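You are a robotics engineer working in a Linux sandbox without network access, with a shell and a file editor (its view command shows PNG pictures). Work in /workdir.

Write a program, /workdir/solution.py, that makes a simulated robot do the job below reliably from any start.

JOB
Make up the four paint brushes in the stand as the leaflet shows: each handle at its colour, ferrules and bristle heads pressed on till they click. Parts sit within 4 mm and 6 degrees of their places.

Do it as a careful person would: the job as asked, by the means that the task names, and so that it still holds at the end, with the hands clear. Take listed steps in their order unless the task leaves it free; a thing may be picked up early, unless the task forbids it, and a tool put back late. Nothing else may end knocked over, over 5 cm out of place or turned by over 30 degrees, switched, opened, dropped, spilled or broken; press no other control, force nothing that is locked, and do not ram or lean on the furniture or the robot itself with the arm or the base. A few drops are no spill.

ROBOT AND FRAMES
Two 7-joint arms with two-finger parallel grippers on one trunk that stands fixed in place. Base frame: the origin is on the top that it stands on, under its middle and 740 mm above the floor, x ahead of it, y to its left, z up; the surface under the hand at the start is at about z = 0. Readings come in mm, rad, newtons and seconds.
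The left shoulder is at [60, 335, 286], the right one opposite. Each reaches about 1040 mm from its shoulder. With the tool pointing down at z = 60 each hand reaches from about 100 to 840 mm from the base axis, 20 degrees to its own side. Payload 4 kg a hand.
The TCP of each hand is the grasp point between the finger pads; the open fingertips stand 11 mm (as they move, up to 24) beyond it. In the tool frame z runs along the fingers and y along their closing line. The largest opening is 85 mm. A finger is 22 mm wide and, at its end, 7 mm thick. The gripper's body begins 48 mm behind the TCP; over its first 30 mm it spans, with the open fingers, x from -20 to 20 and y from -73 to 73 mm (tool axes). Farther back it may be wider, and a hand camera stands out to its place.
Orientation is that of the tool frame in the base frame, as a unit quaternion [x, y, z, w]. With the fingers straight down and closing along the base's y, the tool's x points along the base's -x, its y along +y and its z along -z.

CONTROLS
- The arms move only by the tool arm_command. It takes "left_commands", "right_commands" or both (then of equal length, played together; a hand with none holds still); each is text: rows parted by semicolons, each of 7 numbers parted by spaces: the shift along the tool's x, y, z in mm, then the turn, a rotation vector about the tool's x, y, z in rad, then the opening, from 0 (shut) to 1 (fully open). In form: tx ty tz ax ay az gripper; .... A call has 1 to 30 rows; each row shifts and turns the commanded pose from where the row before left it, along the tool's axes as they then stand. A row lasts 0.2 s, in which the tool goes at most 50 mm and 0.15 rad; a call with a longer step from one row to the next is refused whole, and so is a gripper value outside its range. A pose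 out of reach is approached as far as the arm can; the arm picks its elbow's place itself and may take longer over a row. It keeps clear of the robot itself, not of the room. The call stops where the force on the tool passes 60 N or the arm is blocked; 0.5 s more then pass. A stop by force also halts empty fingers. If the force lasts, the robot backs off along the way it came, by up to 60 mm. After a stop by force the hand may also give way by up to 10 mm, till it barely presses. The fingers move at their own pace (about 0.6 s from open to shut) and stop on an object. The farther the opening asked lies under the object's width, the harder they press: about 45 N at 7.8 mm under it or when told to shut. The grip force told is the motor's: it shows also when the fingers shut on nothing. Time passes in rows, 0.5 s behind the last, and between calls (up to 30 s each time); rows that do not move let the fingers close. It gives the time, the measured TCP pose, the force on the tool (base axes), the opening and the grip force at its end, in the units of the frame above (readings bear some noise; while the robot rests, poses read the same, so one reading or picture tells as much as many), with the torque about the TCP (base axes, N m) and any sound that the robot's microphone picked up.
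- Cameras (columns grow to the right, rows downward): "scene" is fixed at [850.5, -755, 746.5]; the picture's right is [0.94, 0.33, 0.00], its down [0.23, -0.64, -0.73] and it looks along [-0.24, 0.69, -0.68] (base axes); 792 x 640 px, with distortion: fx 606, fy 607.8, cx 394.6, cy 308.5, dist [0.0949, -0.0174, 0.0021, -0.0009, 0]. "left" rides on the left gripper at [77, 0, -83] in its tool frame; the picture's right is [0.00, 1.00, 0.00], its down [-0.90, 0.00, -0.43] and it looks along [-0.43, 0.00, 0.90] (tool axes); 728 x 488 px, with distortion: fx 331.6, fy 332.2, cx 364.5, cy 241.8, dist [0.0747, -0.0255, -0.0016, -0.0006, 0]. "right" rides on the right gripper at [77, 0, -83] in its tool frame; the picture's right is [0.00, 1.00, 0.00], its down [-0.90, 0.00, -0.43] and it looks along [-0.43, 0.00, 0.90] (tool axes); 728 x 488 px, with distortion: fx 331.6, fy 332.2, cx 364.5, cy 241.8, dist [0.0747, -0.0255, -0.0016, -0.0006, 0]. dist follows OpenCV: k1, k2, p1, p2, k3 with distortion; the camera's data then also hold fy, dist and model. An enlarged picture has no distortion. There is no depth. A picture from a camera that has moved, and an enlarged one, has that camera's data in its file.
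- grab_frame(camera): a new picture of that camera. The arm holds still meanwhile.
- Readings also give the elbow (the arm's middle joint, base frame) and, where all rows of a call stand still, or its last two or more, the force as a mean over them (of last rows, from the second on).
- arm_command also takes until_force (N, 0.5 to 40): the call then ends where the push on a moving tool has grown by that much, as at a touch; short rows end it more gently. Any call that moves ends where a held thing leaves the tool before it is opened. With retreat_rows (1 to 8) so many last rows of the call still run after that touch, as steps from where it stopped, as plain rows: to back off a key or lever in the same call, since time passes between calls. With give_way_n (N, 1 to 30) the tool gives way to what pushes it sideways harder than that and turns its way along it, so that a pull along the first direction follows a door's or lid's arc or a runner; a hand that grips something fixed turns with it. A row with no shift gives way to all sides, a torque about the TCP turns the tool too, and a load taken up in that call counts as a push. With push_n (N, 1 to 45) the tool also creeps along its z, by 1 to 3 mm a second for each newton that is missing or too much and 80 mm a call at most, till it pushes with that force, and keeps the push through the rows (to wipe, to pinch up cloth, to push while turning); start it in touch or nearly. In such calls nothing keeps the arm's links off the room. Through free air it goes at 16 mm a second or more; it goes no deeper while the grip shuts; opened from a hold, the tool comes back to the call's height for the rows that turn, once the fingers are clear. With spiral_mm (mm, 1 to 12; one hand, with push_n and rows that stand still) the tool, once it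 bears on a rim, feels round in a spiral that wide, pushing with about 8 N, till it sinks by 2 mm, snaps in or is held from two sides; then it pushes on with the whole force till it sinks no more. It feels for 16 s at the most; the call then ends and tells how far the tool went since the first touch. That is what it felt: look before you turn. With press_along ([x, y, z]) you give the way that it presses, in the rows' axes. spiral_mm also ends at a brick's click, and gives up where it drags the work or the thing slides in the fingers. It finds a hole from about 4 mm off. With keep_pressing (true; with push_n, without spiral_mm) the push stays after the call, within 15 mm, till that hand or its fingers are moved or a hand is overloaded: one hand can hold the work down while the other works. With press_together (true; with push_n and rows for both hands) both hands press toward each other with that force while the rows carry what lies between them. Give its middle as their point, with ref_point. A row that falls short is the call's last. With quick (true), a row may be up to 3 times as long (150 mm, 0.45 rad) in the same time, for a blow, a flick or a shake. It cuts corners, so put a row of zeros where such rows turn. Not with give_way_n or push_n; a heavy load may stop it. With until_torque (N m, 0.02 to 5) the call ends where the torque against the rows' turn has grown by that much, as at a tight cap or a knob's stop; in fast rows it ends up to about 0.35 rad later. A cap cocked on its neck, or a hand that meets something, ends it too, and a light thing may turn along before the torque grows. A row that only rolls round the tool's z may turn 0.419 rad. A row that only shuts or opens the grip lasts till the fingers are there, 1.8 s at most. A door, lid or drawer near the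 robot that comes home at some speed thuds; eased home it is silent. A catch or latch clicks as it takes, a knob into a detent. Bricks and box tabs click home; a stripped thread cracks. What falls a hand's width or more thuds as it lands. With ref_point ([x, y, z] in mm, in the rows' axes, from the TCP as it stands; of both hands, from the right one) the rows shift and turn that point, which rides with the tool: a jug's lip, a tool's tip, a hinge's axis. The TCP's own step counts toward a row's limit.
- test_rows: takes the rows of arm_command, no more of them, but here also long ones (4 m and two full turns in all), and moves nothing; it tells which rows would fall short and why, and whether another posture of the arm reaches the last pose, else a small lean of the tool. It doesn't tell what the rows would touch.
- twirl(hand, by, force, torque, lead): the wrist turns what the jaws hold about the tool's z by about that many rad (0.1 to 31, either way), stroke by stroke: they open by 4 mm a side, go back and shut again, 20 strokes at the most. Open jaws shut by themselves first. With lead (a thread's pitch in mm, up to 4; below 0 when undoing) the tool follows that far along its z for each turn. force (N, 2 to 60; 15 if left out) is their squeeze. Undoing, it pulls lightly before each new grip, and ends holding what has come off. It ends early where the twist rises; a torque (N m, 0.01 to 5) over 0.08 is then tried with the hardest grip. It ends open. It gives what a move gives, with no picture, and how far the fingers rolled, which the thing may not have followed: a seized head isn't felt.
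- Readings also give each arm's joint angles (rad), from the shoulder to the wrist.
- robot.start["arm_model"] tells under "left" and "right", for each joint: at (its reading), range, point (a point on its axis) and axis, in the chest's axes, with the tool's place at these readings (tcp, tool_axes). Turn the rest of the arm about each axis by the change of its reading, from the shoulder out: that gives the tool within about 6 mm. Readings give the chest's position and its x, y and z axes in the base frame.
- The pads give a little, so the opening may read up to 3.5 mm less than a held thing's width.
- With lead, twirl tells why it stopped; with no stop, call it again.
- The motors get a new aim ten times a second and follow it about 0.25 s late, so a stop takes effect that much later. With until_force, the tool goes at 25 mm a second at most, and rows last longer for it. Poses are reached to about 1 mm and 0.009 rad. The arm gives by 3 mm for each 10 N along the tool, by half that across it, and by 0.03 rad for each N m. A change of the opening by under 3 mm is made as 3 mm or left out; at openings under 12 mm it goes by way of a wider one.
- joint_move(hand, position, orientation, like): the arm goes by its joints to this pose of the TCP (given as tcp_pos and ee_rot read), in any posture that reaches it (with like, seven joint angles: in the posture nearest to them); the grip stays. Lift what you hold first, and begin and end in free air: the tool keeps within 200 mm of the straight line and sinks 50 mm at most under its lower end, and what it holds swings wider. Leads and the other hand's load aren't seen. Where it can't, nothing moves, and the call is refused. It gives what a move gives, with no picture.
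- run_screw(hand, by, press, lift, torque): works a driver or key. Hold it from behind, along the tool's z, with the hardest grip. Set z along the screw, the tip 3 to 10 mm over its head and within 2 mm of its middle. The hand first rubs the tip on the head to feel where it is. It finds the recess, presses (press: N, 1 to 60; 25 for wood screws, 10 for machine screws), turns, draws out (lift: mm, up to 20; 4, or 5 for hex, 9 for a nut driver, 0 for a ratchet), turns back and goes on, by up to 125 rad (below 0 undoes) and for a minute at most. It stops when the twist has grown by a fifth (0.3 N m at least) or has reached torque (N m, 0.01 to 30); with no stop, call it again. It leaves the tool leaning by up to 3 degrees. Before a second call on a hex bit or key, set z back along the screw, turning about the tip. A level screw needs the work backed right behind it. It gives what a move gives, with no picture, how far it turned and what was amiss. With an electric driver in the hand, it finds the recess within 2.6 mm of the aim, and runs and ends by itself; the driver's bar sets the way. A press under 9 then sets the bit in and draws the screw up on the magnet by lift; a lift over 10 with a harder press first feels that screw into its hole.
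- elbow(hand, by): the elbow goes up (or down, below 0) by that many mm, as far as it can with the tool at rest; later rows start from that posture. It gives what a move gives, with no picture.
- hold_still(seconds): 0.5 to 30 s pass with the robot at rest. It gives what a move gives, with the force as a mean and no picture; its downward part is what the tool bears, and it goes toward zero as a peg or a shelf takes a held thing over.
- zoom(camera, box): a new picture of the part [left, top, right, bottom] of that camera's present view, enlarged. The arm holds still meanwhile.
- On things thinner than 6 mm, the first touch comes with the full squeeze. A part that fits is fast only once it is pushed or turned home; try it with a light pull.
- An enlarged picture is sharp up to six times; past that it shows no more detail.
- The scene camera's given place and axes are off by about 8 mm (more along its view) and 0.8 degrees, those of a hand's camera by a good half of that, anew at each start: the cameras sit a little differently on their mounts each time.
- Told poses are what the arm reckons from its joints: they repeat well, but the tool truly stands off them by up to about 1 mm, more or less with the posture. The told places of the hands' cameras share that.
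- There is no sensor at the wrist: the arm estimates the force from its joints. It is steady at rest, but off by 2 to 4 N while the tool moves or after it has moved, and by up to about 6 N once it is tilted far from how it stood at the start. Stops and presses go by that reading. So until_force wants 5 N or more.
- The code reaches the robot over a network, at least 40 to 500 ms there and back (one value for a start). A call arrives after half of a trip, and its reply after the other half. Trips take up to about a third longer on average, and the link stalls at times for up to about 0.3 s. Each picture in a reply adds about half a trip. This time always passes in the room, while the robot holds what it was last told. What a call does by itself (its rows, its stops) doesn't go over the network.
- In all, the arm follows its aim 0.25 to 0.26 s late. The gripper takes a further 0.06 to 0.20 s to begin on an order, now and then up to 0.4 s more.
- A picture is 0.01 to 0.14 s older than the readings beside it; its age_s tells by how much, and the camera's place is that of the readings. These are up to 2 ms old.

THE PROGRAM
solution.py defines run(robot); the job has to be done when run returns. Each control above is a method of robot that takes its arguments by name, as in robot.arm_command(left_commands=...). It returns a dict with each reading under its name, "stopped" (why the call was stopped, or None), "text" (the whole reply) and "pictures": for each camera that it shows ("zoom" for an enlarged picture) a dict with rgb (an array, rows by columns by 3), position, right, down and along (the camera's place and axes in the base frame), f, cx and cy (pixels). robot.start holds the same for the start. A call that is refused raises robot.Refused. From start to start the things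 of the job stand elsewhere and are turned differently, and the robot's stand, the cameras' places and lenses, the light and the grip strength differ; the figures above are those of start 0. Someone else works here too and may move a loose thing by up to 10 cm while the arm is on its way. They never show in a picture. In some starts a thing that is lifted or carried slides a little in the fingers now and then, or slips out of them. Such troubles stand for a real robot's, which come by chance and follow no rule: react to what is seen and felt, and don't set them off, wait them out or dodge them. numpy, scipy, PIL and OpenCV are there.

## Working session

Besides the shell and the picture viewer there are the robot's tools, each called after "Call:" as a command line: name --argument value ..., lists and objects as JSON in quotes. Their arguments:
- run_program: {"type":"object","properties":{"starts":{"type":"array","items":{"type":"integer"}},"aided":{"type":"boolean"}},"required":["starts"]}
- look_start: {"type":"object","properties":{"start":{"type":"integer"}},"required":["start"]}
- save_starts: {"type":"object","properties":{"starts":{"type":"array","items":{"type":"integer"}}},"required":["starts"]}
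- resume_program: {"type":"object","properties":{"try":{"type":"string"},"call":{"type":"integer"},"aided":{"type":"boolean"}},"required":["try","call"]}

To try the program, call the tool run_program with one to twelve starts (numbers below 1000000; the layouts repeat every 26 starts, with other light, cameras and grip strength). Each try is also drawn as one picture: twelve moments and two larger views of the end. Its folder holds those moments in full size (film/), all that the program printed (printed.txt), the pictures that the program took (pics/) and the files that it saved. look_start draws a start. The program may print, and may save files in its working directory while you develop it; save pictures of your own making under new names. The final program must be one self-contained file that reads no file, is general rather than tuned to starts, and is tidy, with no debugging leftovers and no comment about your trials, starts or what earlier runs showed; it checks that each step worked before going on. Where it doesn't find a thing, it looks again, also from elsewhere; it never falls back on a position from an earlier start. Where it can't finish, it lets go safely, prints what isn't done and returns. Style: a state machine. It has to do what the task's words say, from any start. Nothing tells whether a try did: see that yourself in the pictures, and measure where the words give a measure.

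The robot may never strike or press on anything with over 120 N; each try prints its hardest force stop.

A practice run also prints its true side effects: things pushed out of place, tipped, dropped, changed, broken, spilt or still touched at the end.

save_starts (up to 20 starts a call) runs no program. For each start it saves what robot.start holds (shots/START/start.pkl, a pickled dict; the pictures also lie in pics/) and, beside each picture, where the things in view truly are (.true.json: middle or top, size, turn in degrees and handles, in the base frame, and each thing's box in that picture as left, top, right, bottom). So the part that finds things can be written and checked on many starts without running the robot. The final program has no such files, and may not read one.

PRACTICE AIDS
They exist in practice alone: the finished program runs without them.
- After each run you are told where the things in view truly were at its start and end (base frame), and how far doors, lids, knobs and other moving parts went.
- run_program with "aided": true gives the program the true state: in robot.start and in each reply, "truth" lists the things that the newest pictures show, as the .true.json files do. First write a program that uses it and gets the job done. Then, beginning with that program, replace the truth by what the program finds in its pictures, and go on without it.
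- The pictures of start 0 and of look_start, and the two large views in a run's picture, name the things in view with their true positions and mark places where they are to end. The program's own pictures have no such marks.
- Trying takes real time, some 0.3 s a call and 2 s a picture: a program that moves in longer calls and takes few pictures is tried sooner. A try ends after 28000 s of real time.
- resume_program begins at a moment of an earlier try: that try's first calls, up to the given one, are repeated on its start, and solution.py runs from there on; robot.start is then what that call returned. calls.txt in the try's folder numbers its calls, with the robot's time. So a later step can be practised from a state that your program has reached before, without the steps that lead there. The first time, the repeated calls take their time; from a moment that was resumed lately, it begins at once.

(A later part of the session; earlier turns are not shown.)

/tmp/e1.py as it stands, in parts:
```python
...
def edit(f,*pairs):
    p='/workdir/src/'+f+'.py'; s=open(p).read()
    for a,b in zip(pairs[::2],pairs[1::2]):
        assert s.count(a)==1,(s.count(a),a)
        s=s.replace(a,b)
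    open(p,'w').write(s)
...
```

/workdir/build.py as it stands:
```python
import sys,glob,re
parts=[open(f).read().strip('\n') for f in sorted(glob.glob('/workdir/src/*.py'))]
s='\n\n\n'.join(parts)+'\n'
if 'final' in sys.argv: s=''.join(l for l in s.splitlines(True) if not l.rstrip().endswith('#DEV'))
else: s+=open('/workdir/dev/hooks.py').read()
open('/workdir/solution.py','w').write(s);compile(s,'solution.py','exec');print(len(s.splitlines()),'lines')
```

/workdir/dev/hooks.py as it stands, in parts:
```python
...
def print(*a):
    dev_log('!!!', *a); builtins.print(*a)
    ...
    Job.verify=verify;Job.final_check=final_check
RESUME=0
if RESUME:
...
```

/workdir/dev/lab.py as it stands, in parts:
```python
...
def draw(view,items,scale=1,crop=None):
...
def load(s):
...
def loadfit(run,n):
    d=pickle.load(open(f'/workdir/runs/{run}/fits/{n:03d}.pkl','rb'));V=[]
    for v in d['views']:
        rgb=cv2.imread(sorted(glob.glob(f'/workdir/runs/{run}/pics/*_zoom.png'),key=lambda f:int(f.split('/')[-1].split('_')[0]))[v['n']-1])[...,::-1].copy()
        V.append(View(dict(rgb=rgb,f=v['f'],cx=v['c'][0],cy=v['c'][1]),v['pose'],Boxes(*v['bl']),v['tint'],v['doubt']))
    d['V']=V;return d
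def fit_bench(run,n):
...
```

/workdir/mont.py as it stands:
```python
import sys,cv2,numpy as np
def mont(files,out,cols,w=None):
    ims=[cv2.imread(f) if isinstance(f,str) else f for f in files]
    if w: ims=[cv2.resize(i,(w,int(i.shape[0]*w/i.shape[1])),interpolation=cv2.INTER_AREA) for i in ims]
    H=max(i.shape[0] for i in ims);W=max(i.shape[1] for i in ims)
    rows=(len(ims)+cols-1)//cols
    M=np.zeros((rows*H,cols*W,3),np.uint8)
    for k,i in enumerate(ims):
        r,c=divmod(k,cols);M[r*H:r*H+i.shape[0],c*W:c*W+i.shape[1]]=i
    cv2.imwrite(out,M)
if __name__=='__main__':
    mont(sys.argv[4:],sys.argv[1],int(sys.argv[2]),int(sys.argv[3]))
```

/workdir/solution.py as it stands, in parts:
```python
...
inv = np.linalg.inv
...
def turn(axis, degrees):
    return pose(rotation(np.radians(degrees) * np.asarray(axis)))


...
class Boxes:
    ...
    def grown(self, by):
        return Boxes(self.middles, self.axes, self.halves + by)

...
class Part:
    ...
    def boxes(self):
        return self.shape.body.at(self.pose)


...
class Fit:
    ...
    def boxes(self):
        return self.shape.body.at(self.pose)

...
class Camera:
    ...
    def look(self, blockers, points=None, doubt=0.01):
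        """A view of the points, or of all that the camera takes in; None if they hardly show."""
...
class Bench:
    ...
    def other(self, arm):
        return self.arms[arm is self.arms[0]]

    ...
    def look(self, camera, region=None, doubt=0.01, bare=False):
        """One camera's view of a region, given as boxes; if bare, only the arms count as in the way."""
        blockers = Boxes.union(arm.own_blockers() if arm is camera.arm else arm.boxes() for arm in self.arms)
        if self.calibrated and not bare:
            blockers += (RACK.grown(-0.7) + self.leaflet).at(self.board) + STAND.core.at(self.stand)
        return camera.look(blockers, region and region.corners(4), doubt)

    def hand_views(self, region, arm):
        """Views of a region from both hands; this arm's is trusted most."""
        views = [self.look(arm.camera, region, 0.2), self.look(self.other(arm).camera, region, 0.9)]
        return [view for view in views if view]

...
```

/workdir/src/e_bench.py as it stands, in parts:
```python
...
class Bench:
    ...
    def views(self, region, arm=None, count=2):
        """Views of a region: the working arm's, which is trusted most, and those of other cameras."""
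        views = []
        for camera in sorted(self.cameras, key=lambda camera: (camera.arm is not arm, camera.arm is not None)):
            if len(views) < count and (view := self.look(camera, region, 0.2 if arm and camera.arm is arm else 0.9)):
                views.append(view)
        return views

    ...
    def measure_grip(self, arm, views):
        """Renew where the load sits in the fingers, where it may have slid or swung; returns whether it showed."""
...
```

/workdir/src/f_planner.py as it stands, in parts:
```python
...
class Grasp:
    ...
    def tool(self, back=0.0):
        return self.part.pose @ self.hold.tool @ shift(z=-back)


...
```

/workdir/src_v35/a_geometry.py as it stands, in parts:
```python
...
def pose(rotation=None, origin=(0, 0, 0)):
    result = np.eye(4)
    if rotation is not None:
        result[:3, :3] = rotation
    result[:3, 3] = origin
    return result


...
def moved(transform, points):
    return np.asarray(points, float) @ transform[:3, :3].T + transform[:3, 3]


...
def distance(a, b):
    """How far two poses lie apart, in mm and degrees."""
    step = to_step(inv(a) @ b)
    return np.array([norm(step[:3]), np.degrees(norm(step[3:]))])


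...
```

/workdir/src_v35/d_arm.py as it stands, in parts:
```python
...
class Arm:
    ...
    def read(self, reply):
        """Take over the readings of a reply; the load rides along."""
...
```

```bash
cd /workdir && grep -v "hardest press" runs/040_start1080/log.txt | grep "blue\|!!!" | grep -v "CARRY\|CHOOSE" | sed 's/ real .* call/ call/; s/ rss.*//' | cut -c1-150 | head -64
```

```text
   fit 6 found blue handle merit 0.56 share 0.62 firm 0.51 col 0.70 seen 439 at [ -54.5 -117.4   40.5] err [ 1.6 -0.4  1.3] tilt 83.1/80 
== APPROACH blue handle left call 66
   fit 7 track blue handle merit 0.61 share 0.59 firm 0.55 col 0.69 seen 501 at [ -55.3 -116.1   40.2] err [0.9 0.8 1. ] tilt 81.2/80 
== PICK blue handle left call 72
== HAND_OVER blue handle left call 78
== SET_DOWN blue handle left call 78
   fit 8 track blue handle merit 0.63 share 0.62 firm 0.54 col 0.73 seen 658 at [ 92.6 -42.8  36.5] err [0.1 0.9 0.6] tilt 78.3/78 
== APPROACH blue handle right call 84
   fit 9 track blue handle merit 0.63 share 0.62 firm 0.52 col 0.76 seen 707 at [ 92.2 -42.8  37. ] err [-0.3  0.9  1.1] tilt 78.7/78 
== PICK blue handle right call 91
== HAND_OVER blue handle right call 96
   fit 10 grip blue handle merit 0.47 share 0.64 firm 0.37 col 0.39 seen 501 at [  88.8 -238.4   99.9] err [ 0.2  1.1 -1.3] tilt 40.9/41 
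== ALIGN blue handle left call 109
!!! ALIGN: the blue handle slipped out of the left hand
== RECOVER blue handle left call 114
   fit 11 found blue handle merit 0.70 share 0.72 firm 0.66 col 0.97 seen 974 at [  68.8 -129.7   36.2] err [-0.2  0.9  0.1] tilt 79.2/79 
== APPROACH blue handle left call 119
   fit 12 track blue handle merit 0.63 share 0.60 firm 0.50 col 0.95 seen 871 at [  69.8 -128.4   36.6] err [0.9 2.2 0.5] tilt 79.2/79 
== PICK blue handle left call 124
== HAND_OVER blue handle left call 129
   fit 13 grip blue handle merit 0.51 share 0.36 firm 0.34 col 0.83 seen 481 at [  35.9 -245.5  144.3] err [ 2.5 -1.9 31. ] tilt 46.0/83 
!!! HAND_OVER: the right hand shut to 0 mm on the blue handle, not 17
== RECOVER blue handle left call 137
== HAND_OVER blue handle left call 141
   fit 14 grip blue handle merit 0.53 share 0.38 firm 0.32 col 0.89 seen 479 at [  34.9 -245.9  134.9] err [ 7.1 -6.6 15.6] tilt 64.6/83 
== HAND_OVER blue handle left call 150
   fit 15 grip blue handle merit 0.55 share 0.48 firm 0.29 col 0.89 seen 501 at [  30.6 -239.8  134.2] err [ 9.8 -9.  -2. ] tilt 90.1/93 
== HAND_OVER blue handle left call 157
   fit 16 grip blue handle merit 0.56 share 0.46 firm 0.38 col 0.85 seen 536 at [  29.8 -240.6  149.6] err [ 9.8 -9.1 -0.7] tilt 82.8/86 
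!!! HAND_OVER: the right hand shut to 12 mm on the blue handle, not 17
== RECOVER blue handle left call 167
== HAND_OVER blue handle left call 171
   fit 17 grip blue handle merit 0.54 share 0.49 firm 0.33 col 0.81 seen 543 at [  20.8 -230.5  153.6] err [ 0.7 -0.4  3.4] tilt 84.8/85 
== ALIGN blue handle right call 187
   fit 18 grip blue handle merit 0.59 share 0.52 firm 0.49 col 0.77 seen 617 at [   0.6 -122.6  163.8] err [ 0.8 -0.8 -1.3] tilt 0.1/1 
== INSERT blue handle right call 192
== PRESS blue handle right call 195
== LET_GO blue handle right call 195
== VERIFY blue handle right call 198
   fit 20 seated blue handle merit 0.64 share 0.58 firm 0.52 col 0.82 seen 668 at [  -0.4 -125.5  101.2] err [ 0.6 -0.1 -1. ] tilt 0.7/0 
!!! HAND_OVER: the double ferrule slipped out of the right hand
   fit 26 seated blue handle merit 0.60 share 0.50 firm 0.44 col 0.85 seen 535 at [  -0.1 -125.5  102.2] err [ 0.9 -0.1  0.1] tilt 0.3/0 
!!! HAND_OVER: the first twin head slipped out of the left hand
!!! All four brushes are made up.
```

```bash
cd /workdir && cat > /tmp/t3.py <<'EOF'
exec(open('/workdir/dev/lab.py').read())
import sys
run='040_start1080'
for n in (10,13,14,15,16,17):
    b=fit_bench(run,n);d=loadfit(run,n);a=[a for a in b.arms if a.load][0];p=a.load
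    def dev_fit(tag,part,f,views):
        c=moved(f.pose,Z*f.shape.height/2);t=d['truth'][0]
        print(n,'merit %.2f share %.2f firm %.2f'%(f.merit,f.share,f.firmness),(c-t['centre'])@b.board[:3,:3],np.degrees(np.arccos(f.pose[2,2])).round(),t['tilt'],len(views),distance(f.pose,a.tool@a.grip))
        ims.extend(draw(v,[(f.shape,f.pose,(0,255,0))],crop=320) for v in views[:2])
    ims=globals().setdefault('ims',[])
    t0=time.time();b.measure_grip(a,d['V']);print('   t',round(time.time()-t0,1))
cv2.imwrite('/tmp/m.png',np.vstack([np.hstack((ims+[ims[0]*0]*4)[k:k+4]) for k in range(0,len(ims),4)]))
EOF
ls runs/040_start1080/pics | head -4;  python /tmp/t3.py
```

```text
1001_zoom.json
1001_zoom.png
1002_zoom.json
1002_zoom.png
10 merit 0.27 share 0.34 firm 0.35 [-1.88  2.16 -3.76] 43.0 41 2 [2.71 5.73]
   t 0.6
13 merit 0.19 share 0.16 firm 0.16 [-4.52  5.55 36.81] 43.0 83 2 [2.12 1.95]
   t 0.6
14 merit 0.29 share 0.32 firm 0.31 [-3.97  5.4  27.95] 42.0 83 2 [9.04 3.89]
   t 0.6
15 merit 0.27 share 0.30 firm 0.31 [ 6.79 -6.43 20.25] 74.0 93 2 [6.13 0.87]
   t 0.6
16 merit 0.24 share 0.32 firm 0.24 [ 11.66 -10.78   0.09] 83.0 86 2 [3.28 1.31]
   t 0.7
17 merit 0.23 share 0.31 firm 0.23 [ 12.72 -14.38   7.63] 81.0 85 2 [7.93 2.34]
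   t 0.7
```

```bash
cd /workdir && ls runs/040_start1080/pics/*.png | sed 's/.*\///' | sort -n | awk -F_ '$1>625 && $1<650' | tr '\n' ' '; ls runs/040_start1080/pics/*_zoom.png | sed 's/.*\///' | awk -F_ '$1<=636' | wc -l; sed -i "s/\[v\['n'\]-1\]/[v['n']-1+globals().get('PICOFF',0)]/" dev/lab.py; N=$(ls runs/040_start1080/pics/*_zoom.png | sed 's/.*\///' | awk -F_ '$1<=636' | wc -l); sed -i "s/^import sys$/PICOFF=$N/" /tmp/t3.py; python /tmp/t3.py
```

```text
0
10 merit 0.27 share 0.34 firm 0.35 [-1.88  2.16 -3.76] 43.0 41 2 [2.71 5.73]
   t 0.6
13 merit 0.19 share 0.16 firm 0.16 [-4.52  5.55 36.81] 43.0 83 2 [2.12 1.95]
   t 0.6
14 merit 0.29 share 0.32 firm 0.31 [-3.97  5.4  27.95] 42.0 83 2 [9.04 3.89]
   t 0.6
15 merit 0.27 share 0.30 firm 0.31 [ 6.79 -6.43 20.25] 74.0 93 2 [6.13 0.87]
   t 0.7
16 merit 0.24 share 0.32 firm 0.24 [ 11.66 -10.78   0.09] 83.0 86 2 [3.28 1.31]
   t 0.7
17 merit 0.23 share 0.31 firm 0.23 [ 12.72 -14.38   7.63] 81.0 85 2 [7.93 2.34]
   t 0.7
```

View /tmp/m.png

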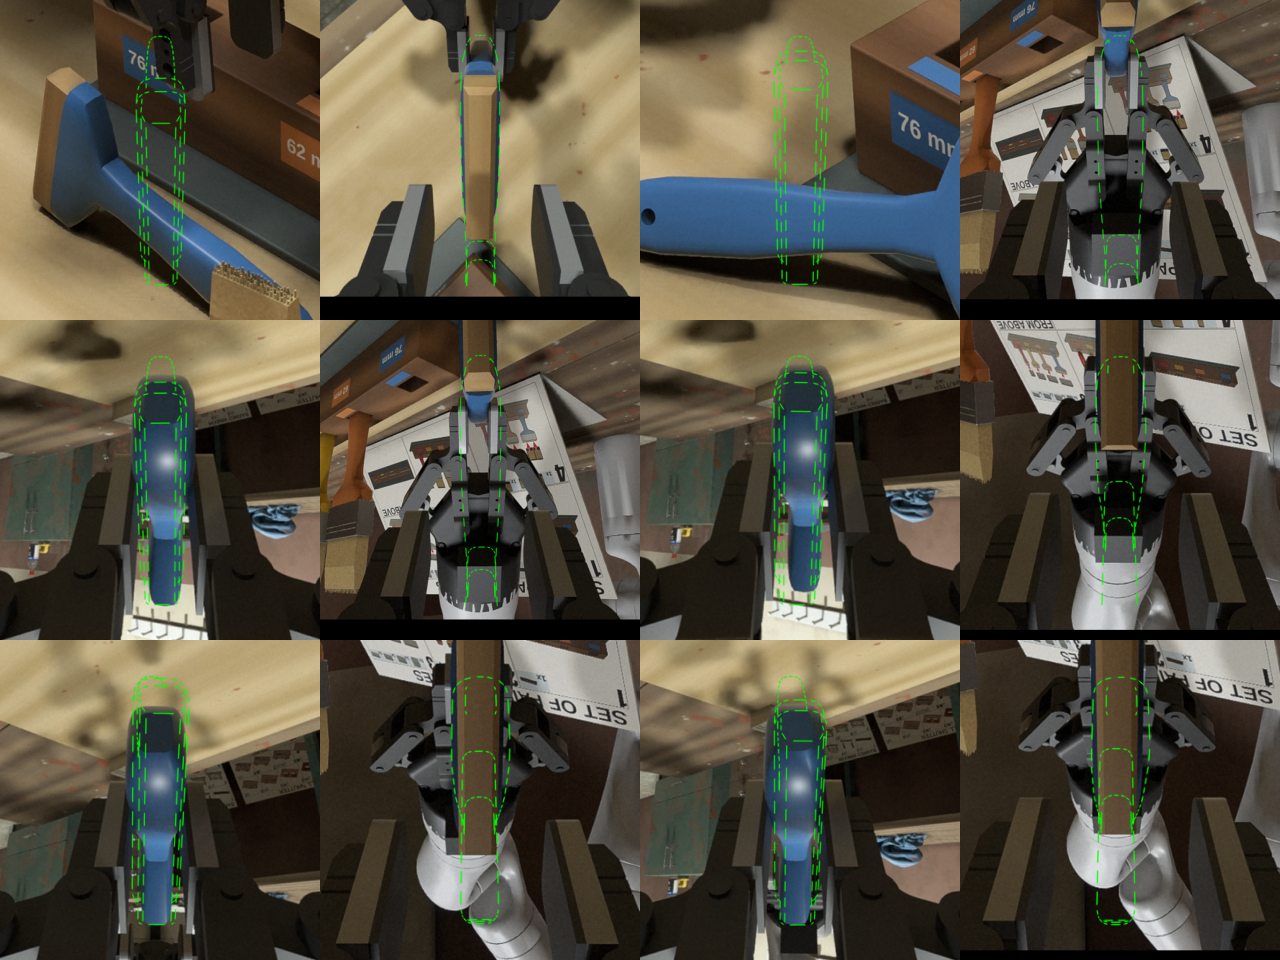

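```bash
cd /workdir && grep -n "hand_views" src/*.py; head -7 /tmp/e1.py > /tmp/e12.py && cat >> /tmp/e12.py <<'EOF'
edit('e_bench',
'''    def hand_views(self, region, arm):
        """Views of a region from both hands; this arm's is trusted most."""
        views = [self.look(arm.camera, region, 0.2), self.look(self.other(arm).camera, region, 0.9)]
''','''    def meeting_views(self, giver):
        """Views of a load from both hands, the taker's trusted most; the scene's too if they see it edge-on."""
        region = giver.load.boxes().grown(14)
        views = [self.look(self.other(giver).camera, region, 0.2), self.look(giver.camera, region, 0.9)]
        if abs(giver.grip[1, 1]) > 0.9:
            views.append(self.look(self.scene, region.grown(40), 0.9))
''',
'''        changes = [(abs(angle), pads @ turn(Y, angle) @ inv(pads))
                   for angle in (0, -7, 7, -15, 15, -25, 25, -37, 37, -50, 50)]
''','''        changes = [(abs(angle), pads @ turn(Y, angle) @ inv(pads)) for angle in np.linspace(-52.5, 52.5, 15)]
''')
edit('g_machine','bench.hand_views(part.boxes().grown(14), taker)','bench.meeting_views(giver)')
EOF
python /tmp/e12.py && python build.py && sed -i 's/^RESUME=0/RESUME=("blue handle","double ferrule","first twin head","second twin head")/' solution.py && python -c "import solution"
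```

```text
src/e_bench.py:92:    def hand_views(self, region, arm):
src/g_machine.py:254:        if not self.sees_load(bench.hand_views(part.boxes().grown(14), taker)):
2567 lines
```

Call:
resume_program --try "036_start1080" --call 636 --aided true

```text
start 1080: the program ran to its end; ended at 1989 s after 284 calls; force stops 0; side effects: none; picture: runs/041_start1080/film.png
truly, at the start (base frame, mm): blue brush handle middle [217.0, -181.0, 17.0], turned 45.0 degrees; orange brush handle middle [291.0, -107.0, 17.0], turned 45.0 degrees; yellow brush handle middle [652.0, 253.0, 17.0], turned 45.0 degrees; red brush handle middle [715.0, 317.0, 17.0], turned 45.0 degrees; double tin ferrule middle [317.0, -343.0, 18.0], turned -43.0 degrees; twin bristle head middle [585.0, 8.0, 44.0], turned 53.0 degrees; twin bristle head middle [658.0, -11.0, 15.0], turned -41.0 degrees; wide tin ferrule middle [407.0, -221.0, 18.0], turned 12.0 degrees; wide bristle head middle [713.0, 101.0, 44.0], turned 45.0 degrees; medium tin ferrule middle [449.0, -103.0, 18.0], turned -142.0 degrees; medium bristle head middle [774.0, 162.0, 44.0], turned 45.0 degrees; narrow tin ferrule middle [561.0, -50.0, 18.0], turned 84.0 degrees; narrow bristle head middle [822.0, 209.0, 44.0], turned 45.0 degrees; brush leaflet middle [340.0, 287.0, 133.0], turned 42.0 degrees; brush stand middle [472.0, 72.0, 40.0], turned 45.0 degrees; brush job board middle [508.0, 37.0, 9.0], turned 45.0 degrees
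truly, at the end (base frame, mm): blue brush handle middle [384.0, -16.0, 102.0], turned 45.0 degrees; orange brush handle middle [454.0, 54.0, 102.0], turned -135.0 degrees; yellow brush handle middle [515.0, 114.0, 102.0], turned -135.0 degrees; red brush handle middle [563.0, 162.0, 102.0], turned -135.0 degrees; double tin ferrule middle [384.0, -16.0, 185.0], turned 45.0 degrees; twin bristle head middle [398.0, -2.0, 218.0], turned 45.0 degrees; twin bristle head middle [370.0, -30.0, 218.0], turned 45.0 degrees; wide tin ferrule middle [454.0, 54.0, 185.0], turned -135.0 degrees; wide bristle head middle [454.0, 54.0, 218.0], turned 45.0 degrees; medium tin ferrule middle [515.0, 114.0, 185.0], turned 45.0 degrees; medium bristle head middle [515.0, 114.0, 218.0], turned 45.0 degrees; narrow tin ferrule middle [563.0, 162.0, 185.0], turned 46.0 degrees; narrow bristle head middle [563.0, 162.0, 218.0], turned 45.0 degrees; brush leaflet middle [340.0, 287.0, 133.0], turned 42.0 degrees; brush stand middle [473.0, 72.0, 40.0], turned 45.0 degrees
ALIGN: the blue handle slipped out of the left hand
SET_DOWN: the first twin head slipped out of the right hand
All four brushes are made up.
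```

```bash
cd /workdir && grep -v "hardest press" runs/041_start1080/log.txt | grep " grip \|!!!" | cut -c1-150 | head -40
```

```text
   fit 9 grip blue handle merit 0.61 share 0.59 firm 0.40 col 0.83 seen 997 at [  89.1 -238.9  103.9] err [ 0.6  0.5 -0.2] tilt 36.8/37 
!!! ALIGN: the blue handle slipped out of the left hand
   fit 12 grip blue handle merit 0.61 share 0.57 firm 0.52 col 0.75 seen 928 at [129.1 161.2  64.6] err [0.1 0.6 0. ] tilt 72.9/73 
   fit 13 grip blue handle merit 0.61 share 0.54 firm 0.51 col 0.78 seen 582 at [   1.  -128.3  167.7] err [ 0.5 -0.2 -0.4] tilt 0.9/1 
   fit 17 grip double ferrule merit 0.79 share 0.78 firm 0.62 col 0.97 seen 233 at [ 89.2 159.6 105.2] err [-0.3  0.2  0.6] tilt 53.7/54 g3.4
   fit 18 grip double ferrule merit 0.61 share 0.63 firm 0.53 col 0.69 seen 241 at [ -23.9 -124.7  214.4] err [0.3 1.1 0.2] tilt 0.7/1 g4.3
   fit 22 grip second twin head merit 0.72 share 0.81 firm 0.65 col 0.71 seen 307 at [ -24.1 -105.7  251.1] err [-0.   0.3 -0. ] tilt 0.6/0 
!!! SET_DOWN: the first twin head slipped out of the right hand
   fit 28 grip first twin head merit 0.78 share 0.80 firm 0.68 col 0.86 seen 331 at [129.7 160.7 104.9] err [ 0.5 -0.   0.4] tilt 44.3/45 
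   fit 29 grip first twin head merit 0.69 share 0.81 firm 0.65 col 0.63 seen 238 at [ -24.1 -144.9  250.7] err [0.1 0.7 0.5] tilt 0.5/1 
!!! All four brushes are made up.
```

```bash
cd /workdir && python build.py final && grep -n "dev_\|DEV\|truth" solution.py; awk 'length>120' solution.py; python -c "import solution" && python -m pyflakes solution.py 2>&1 | head; cp solution.py final_v42.py; cp -r src src_v42; md5sum solution.py
```

```text
2377 lines
python3.13: No module named pyflakes
59621b1899d30616e817dca6c74aa95e  solution.py
```

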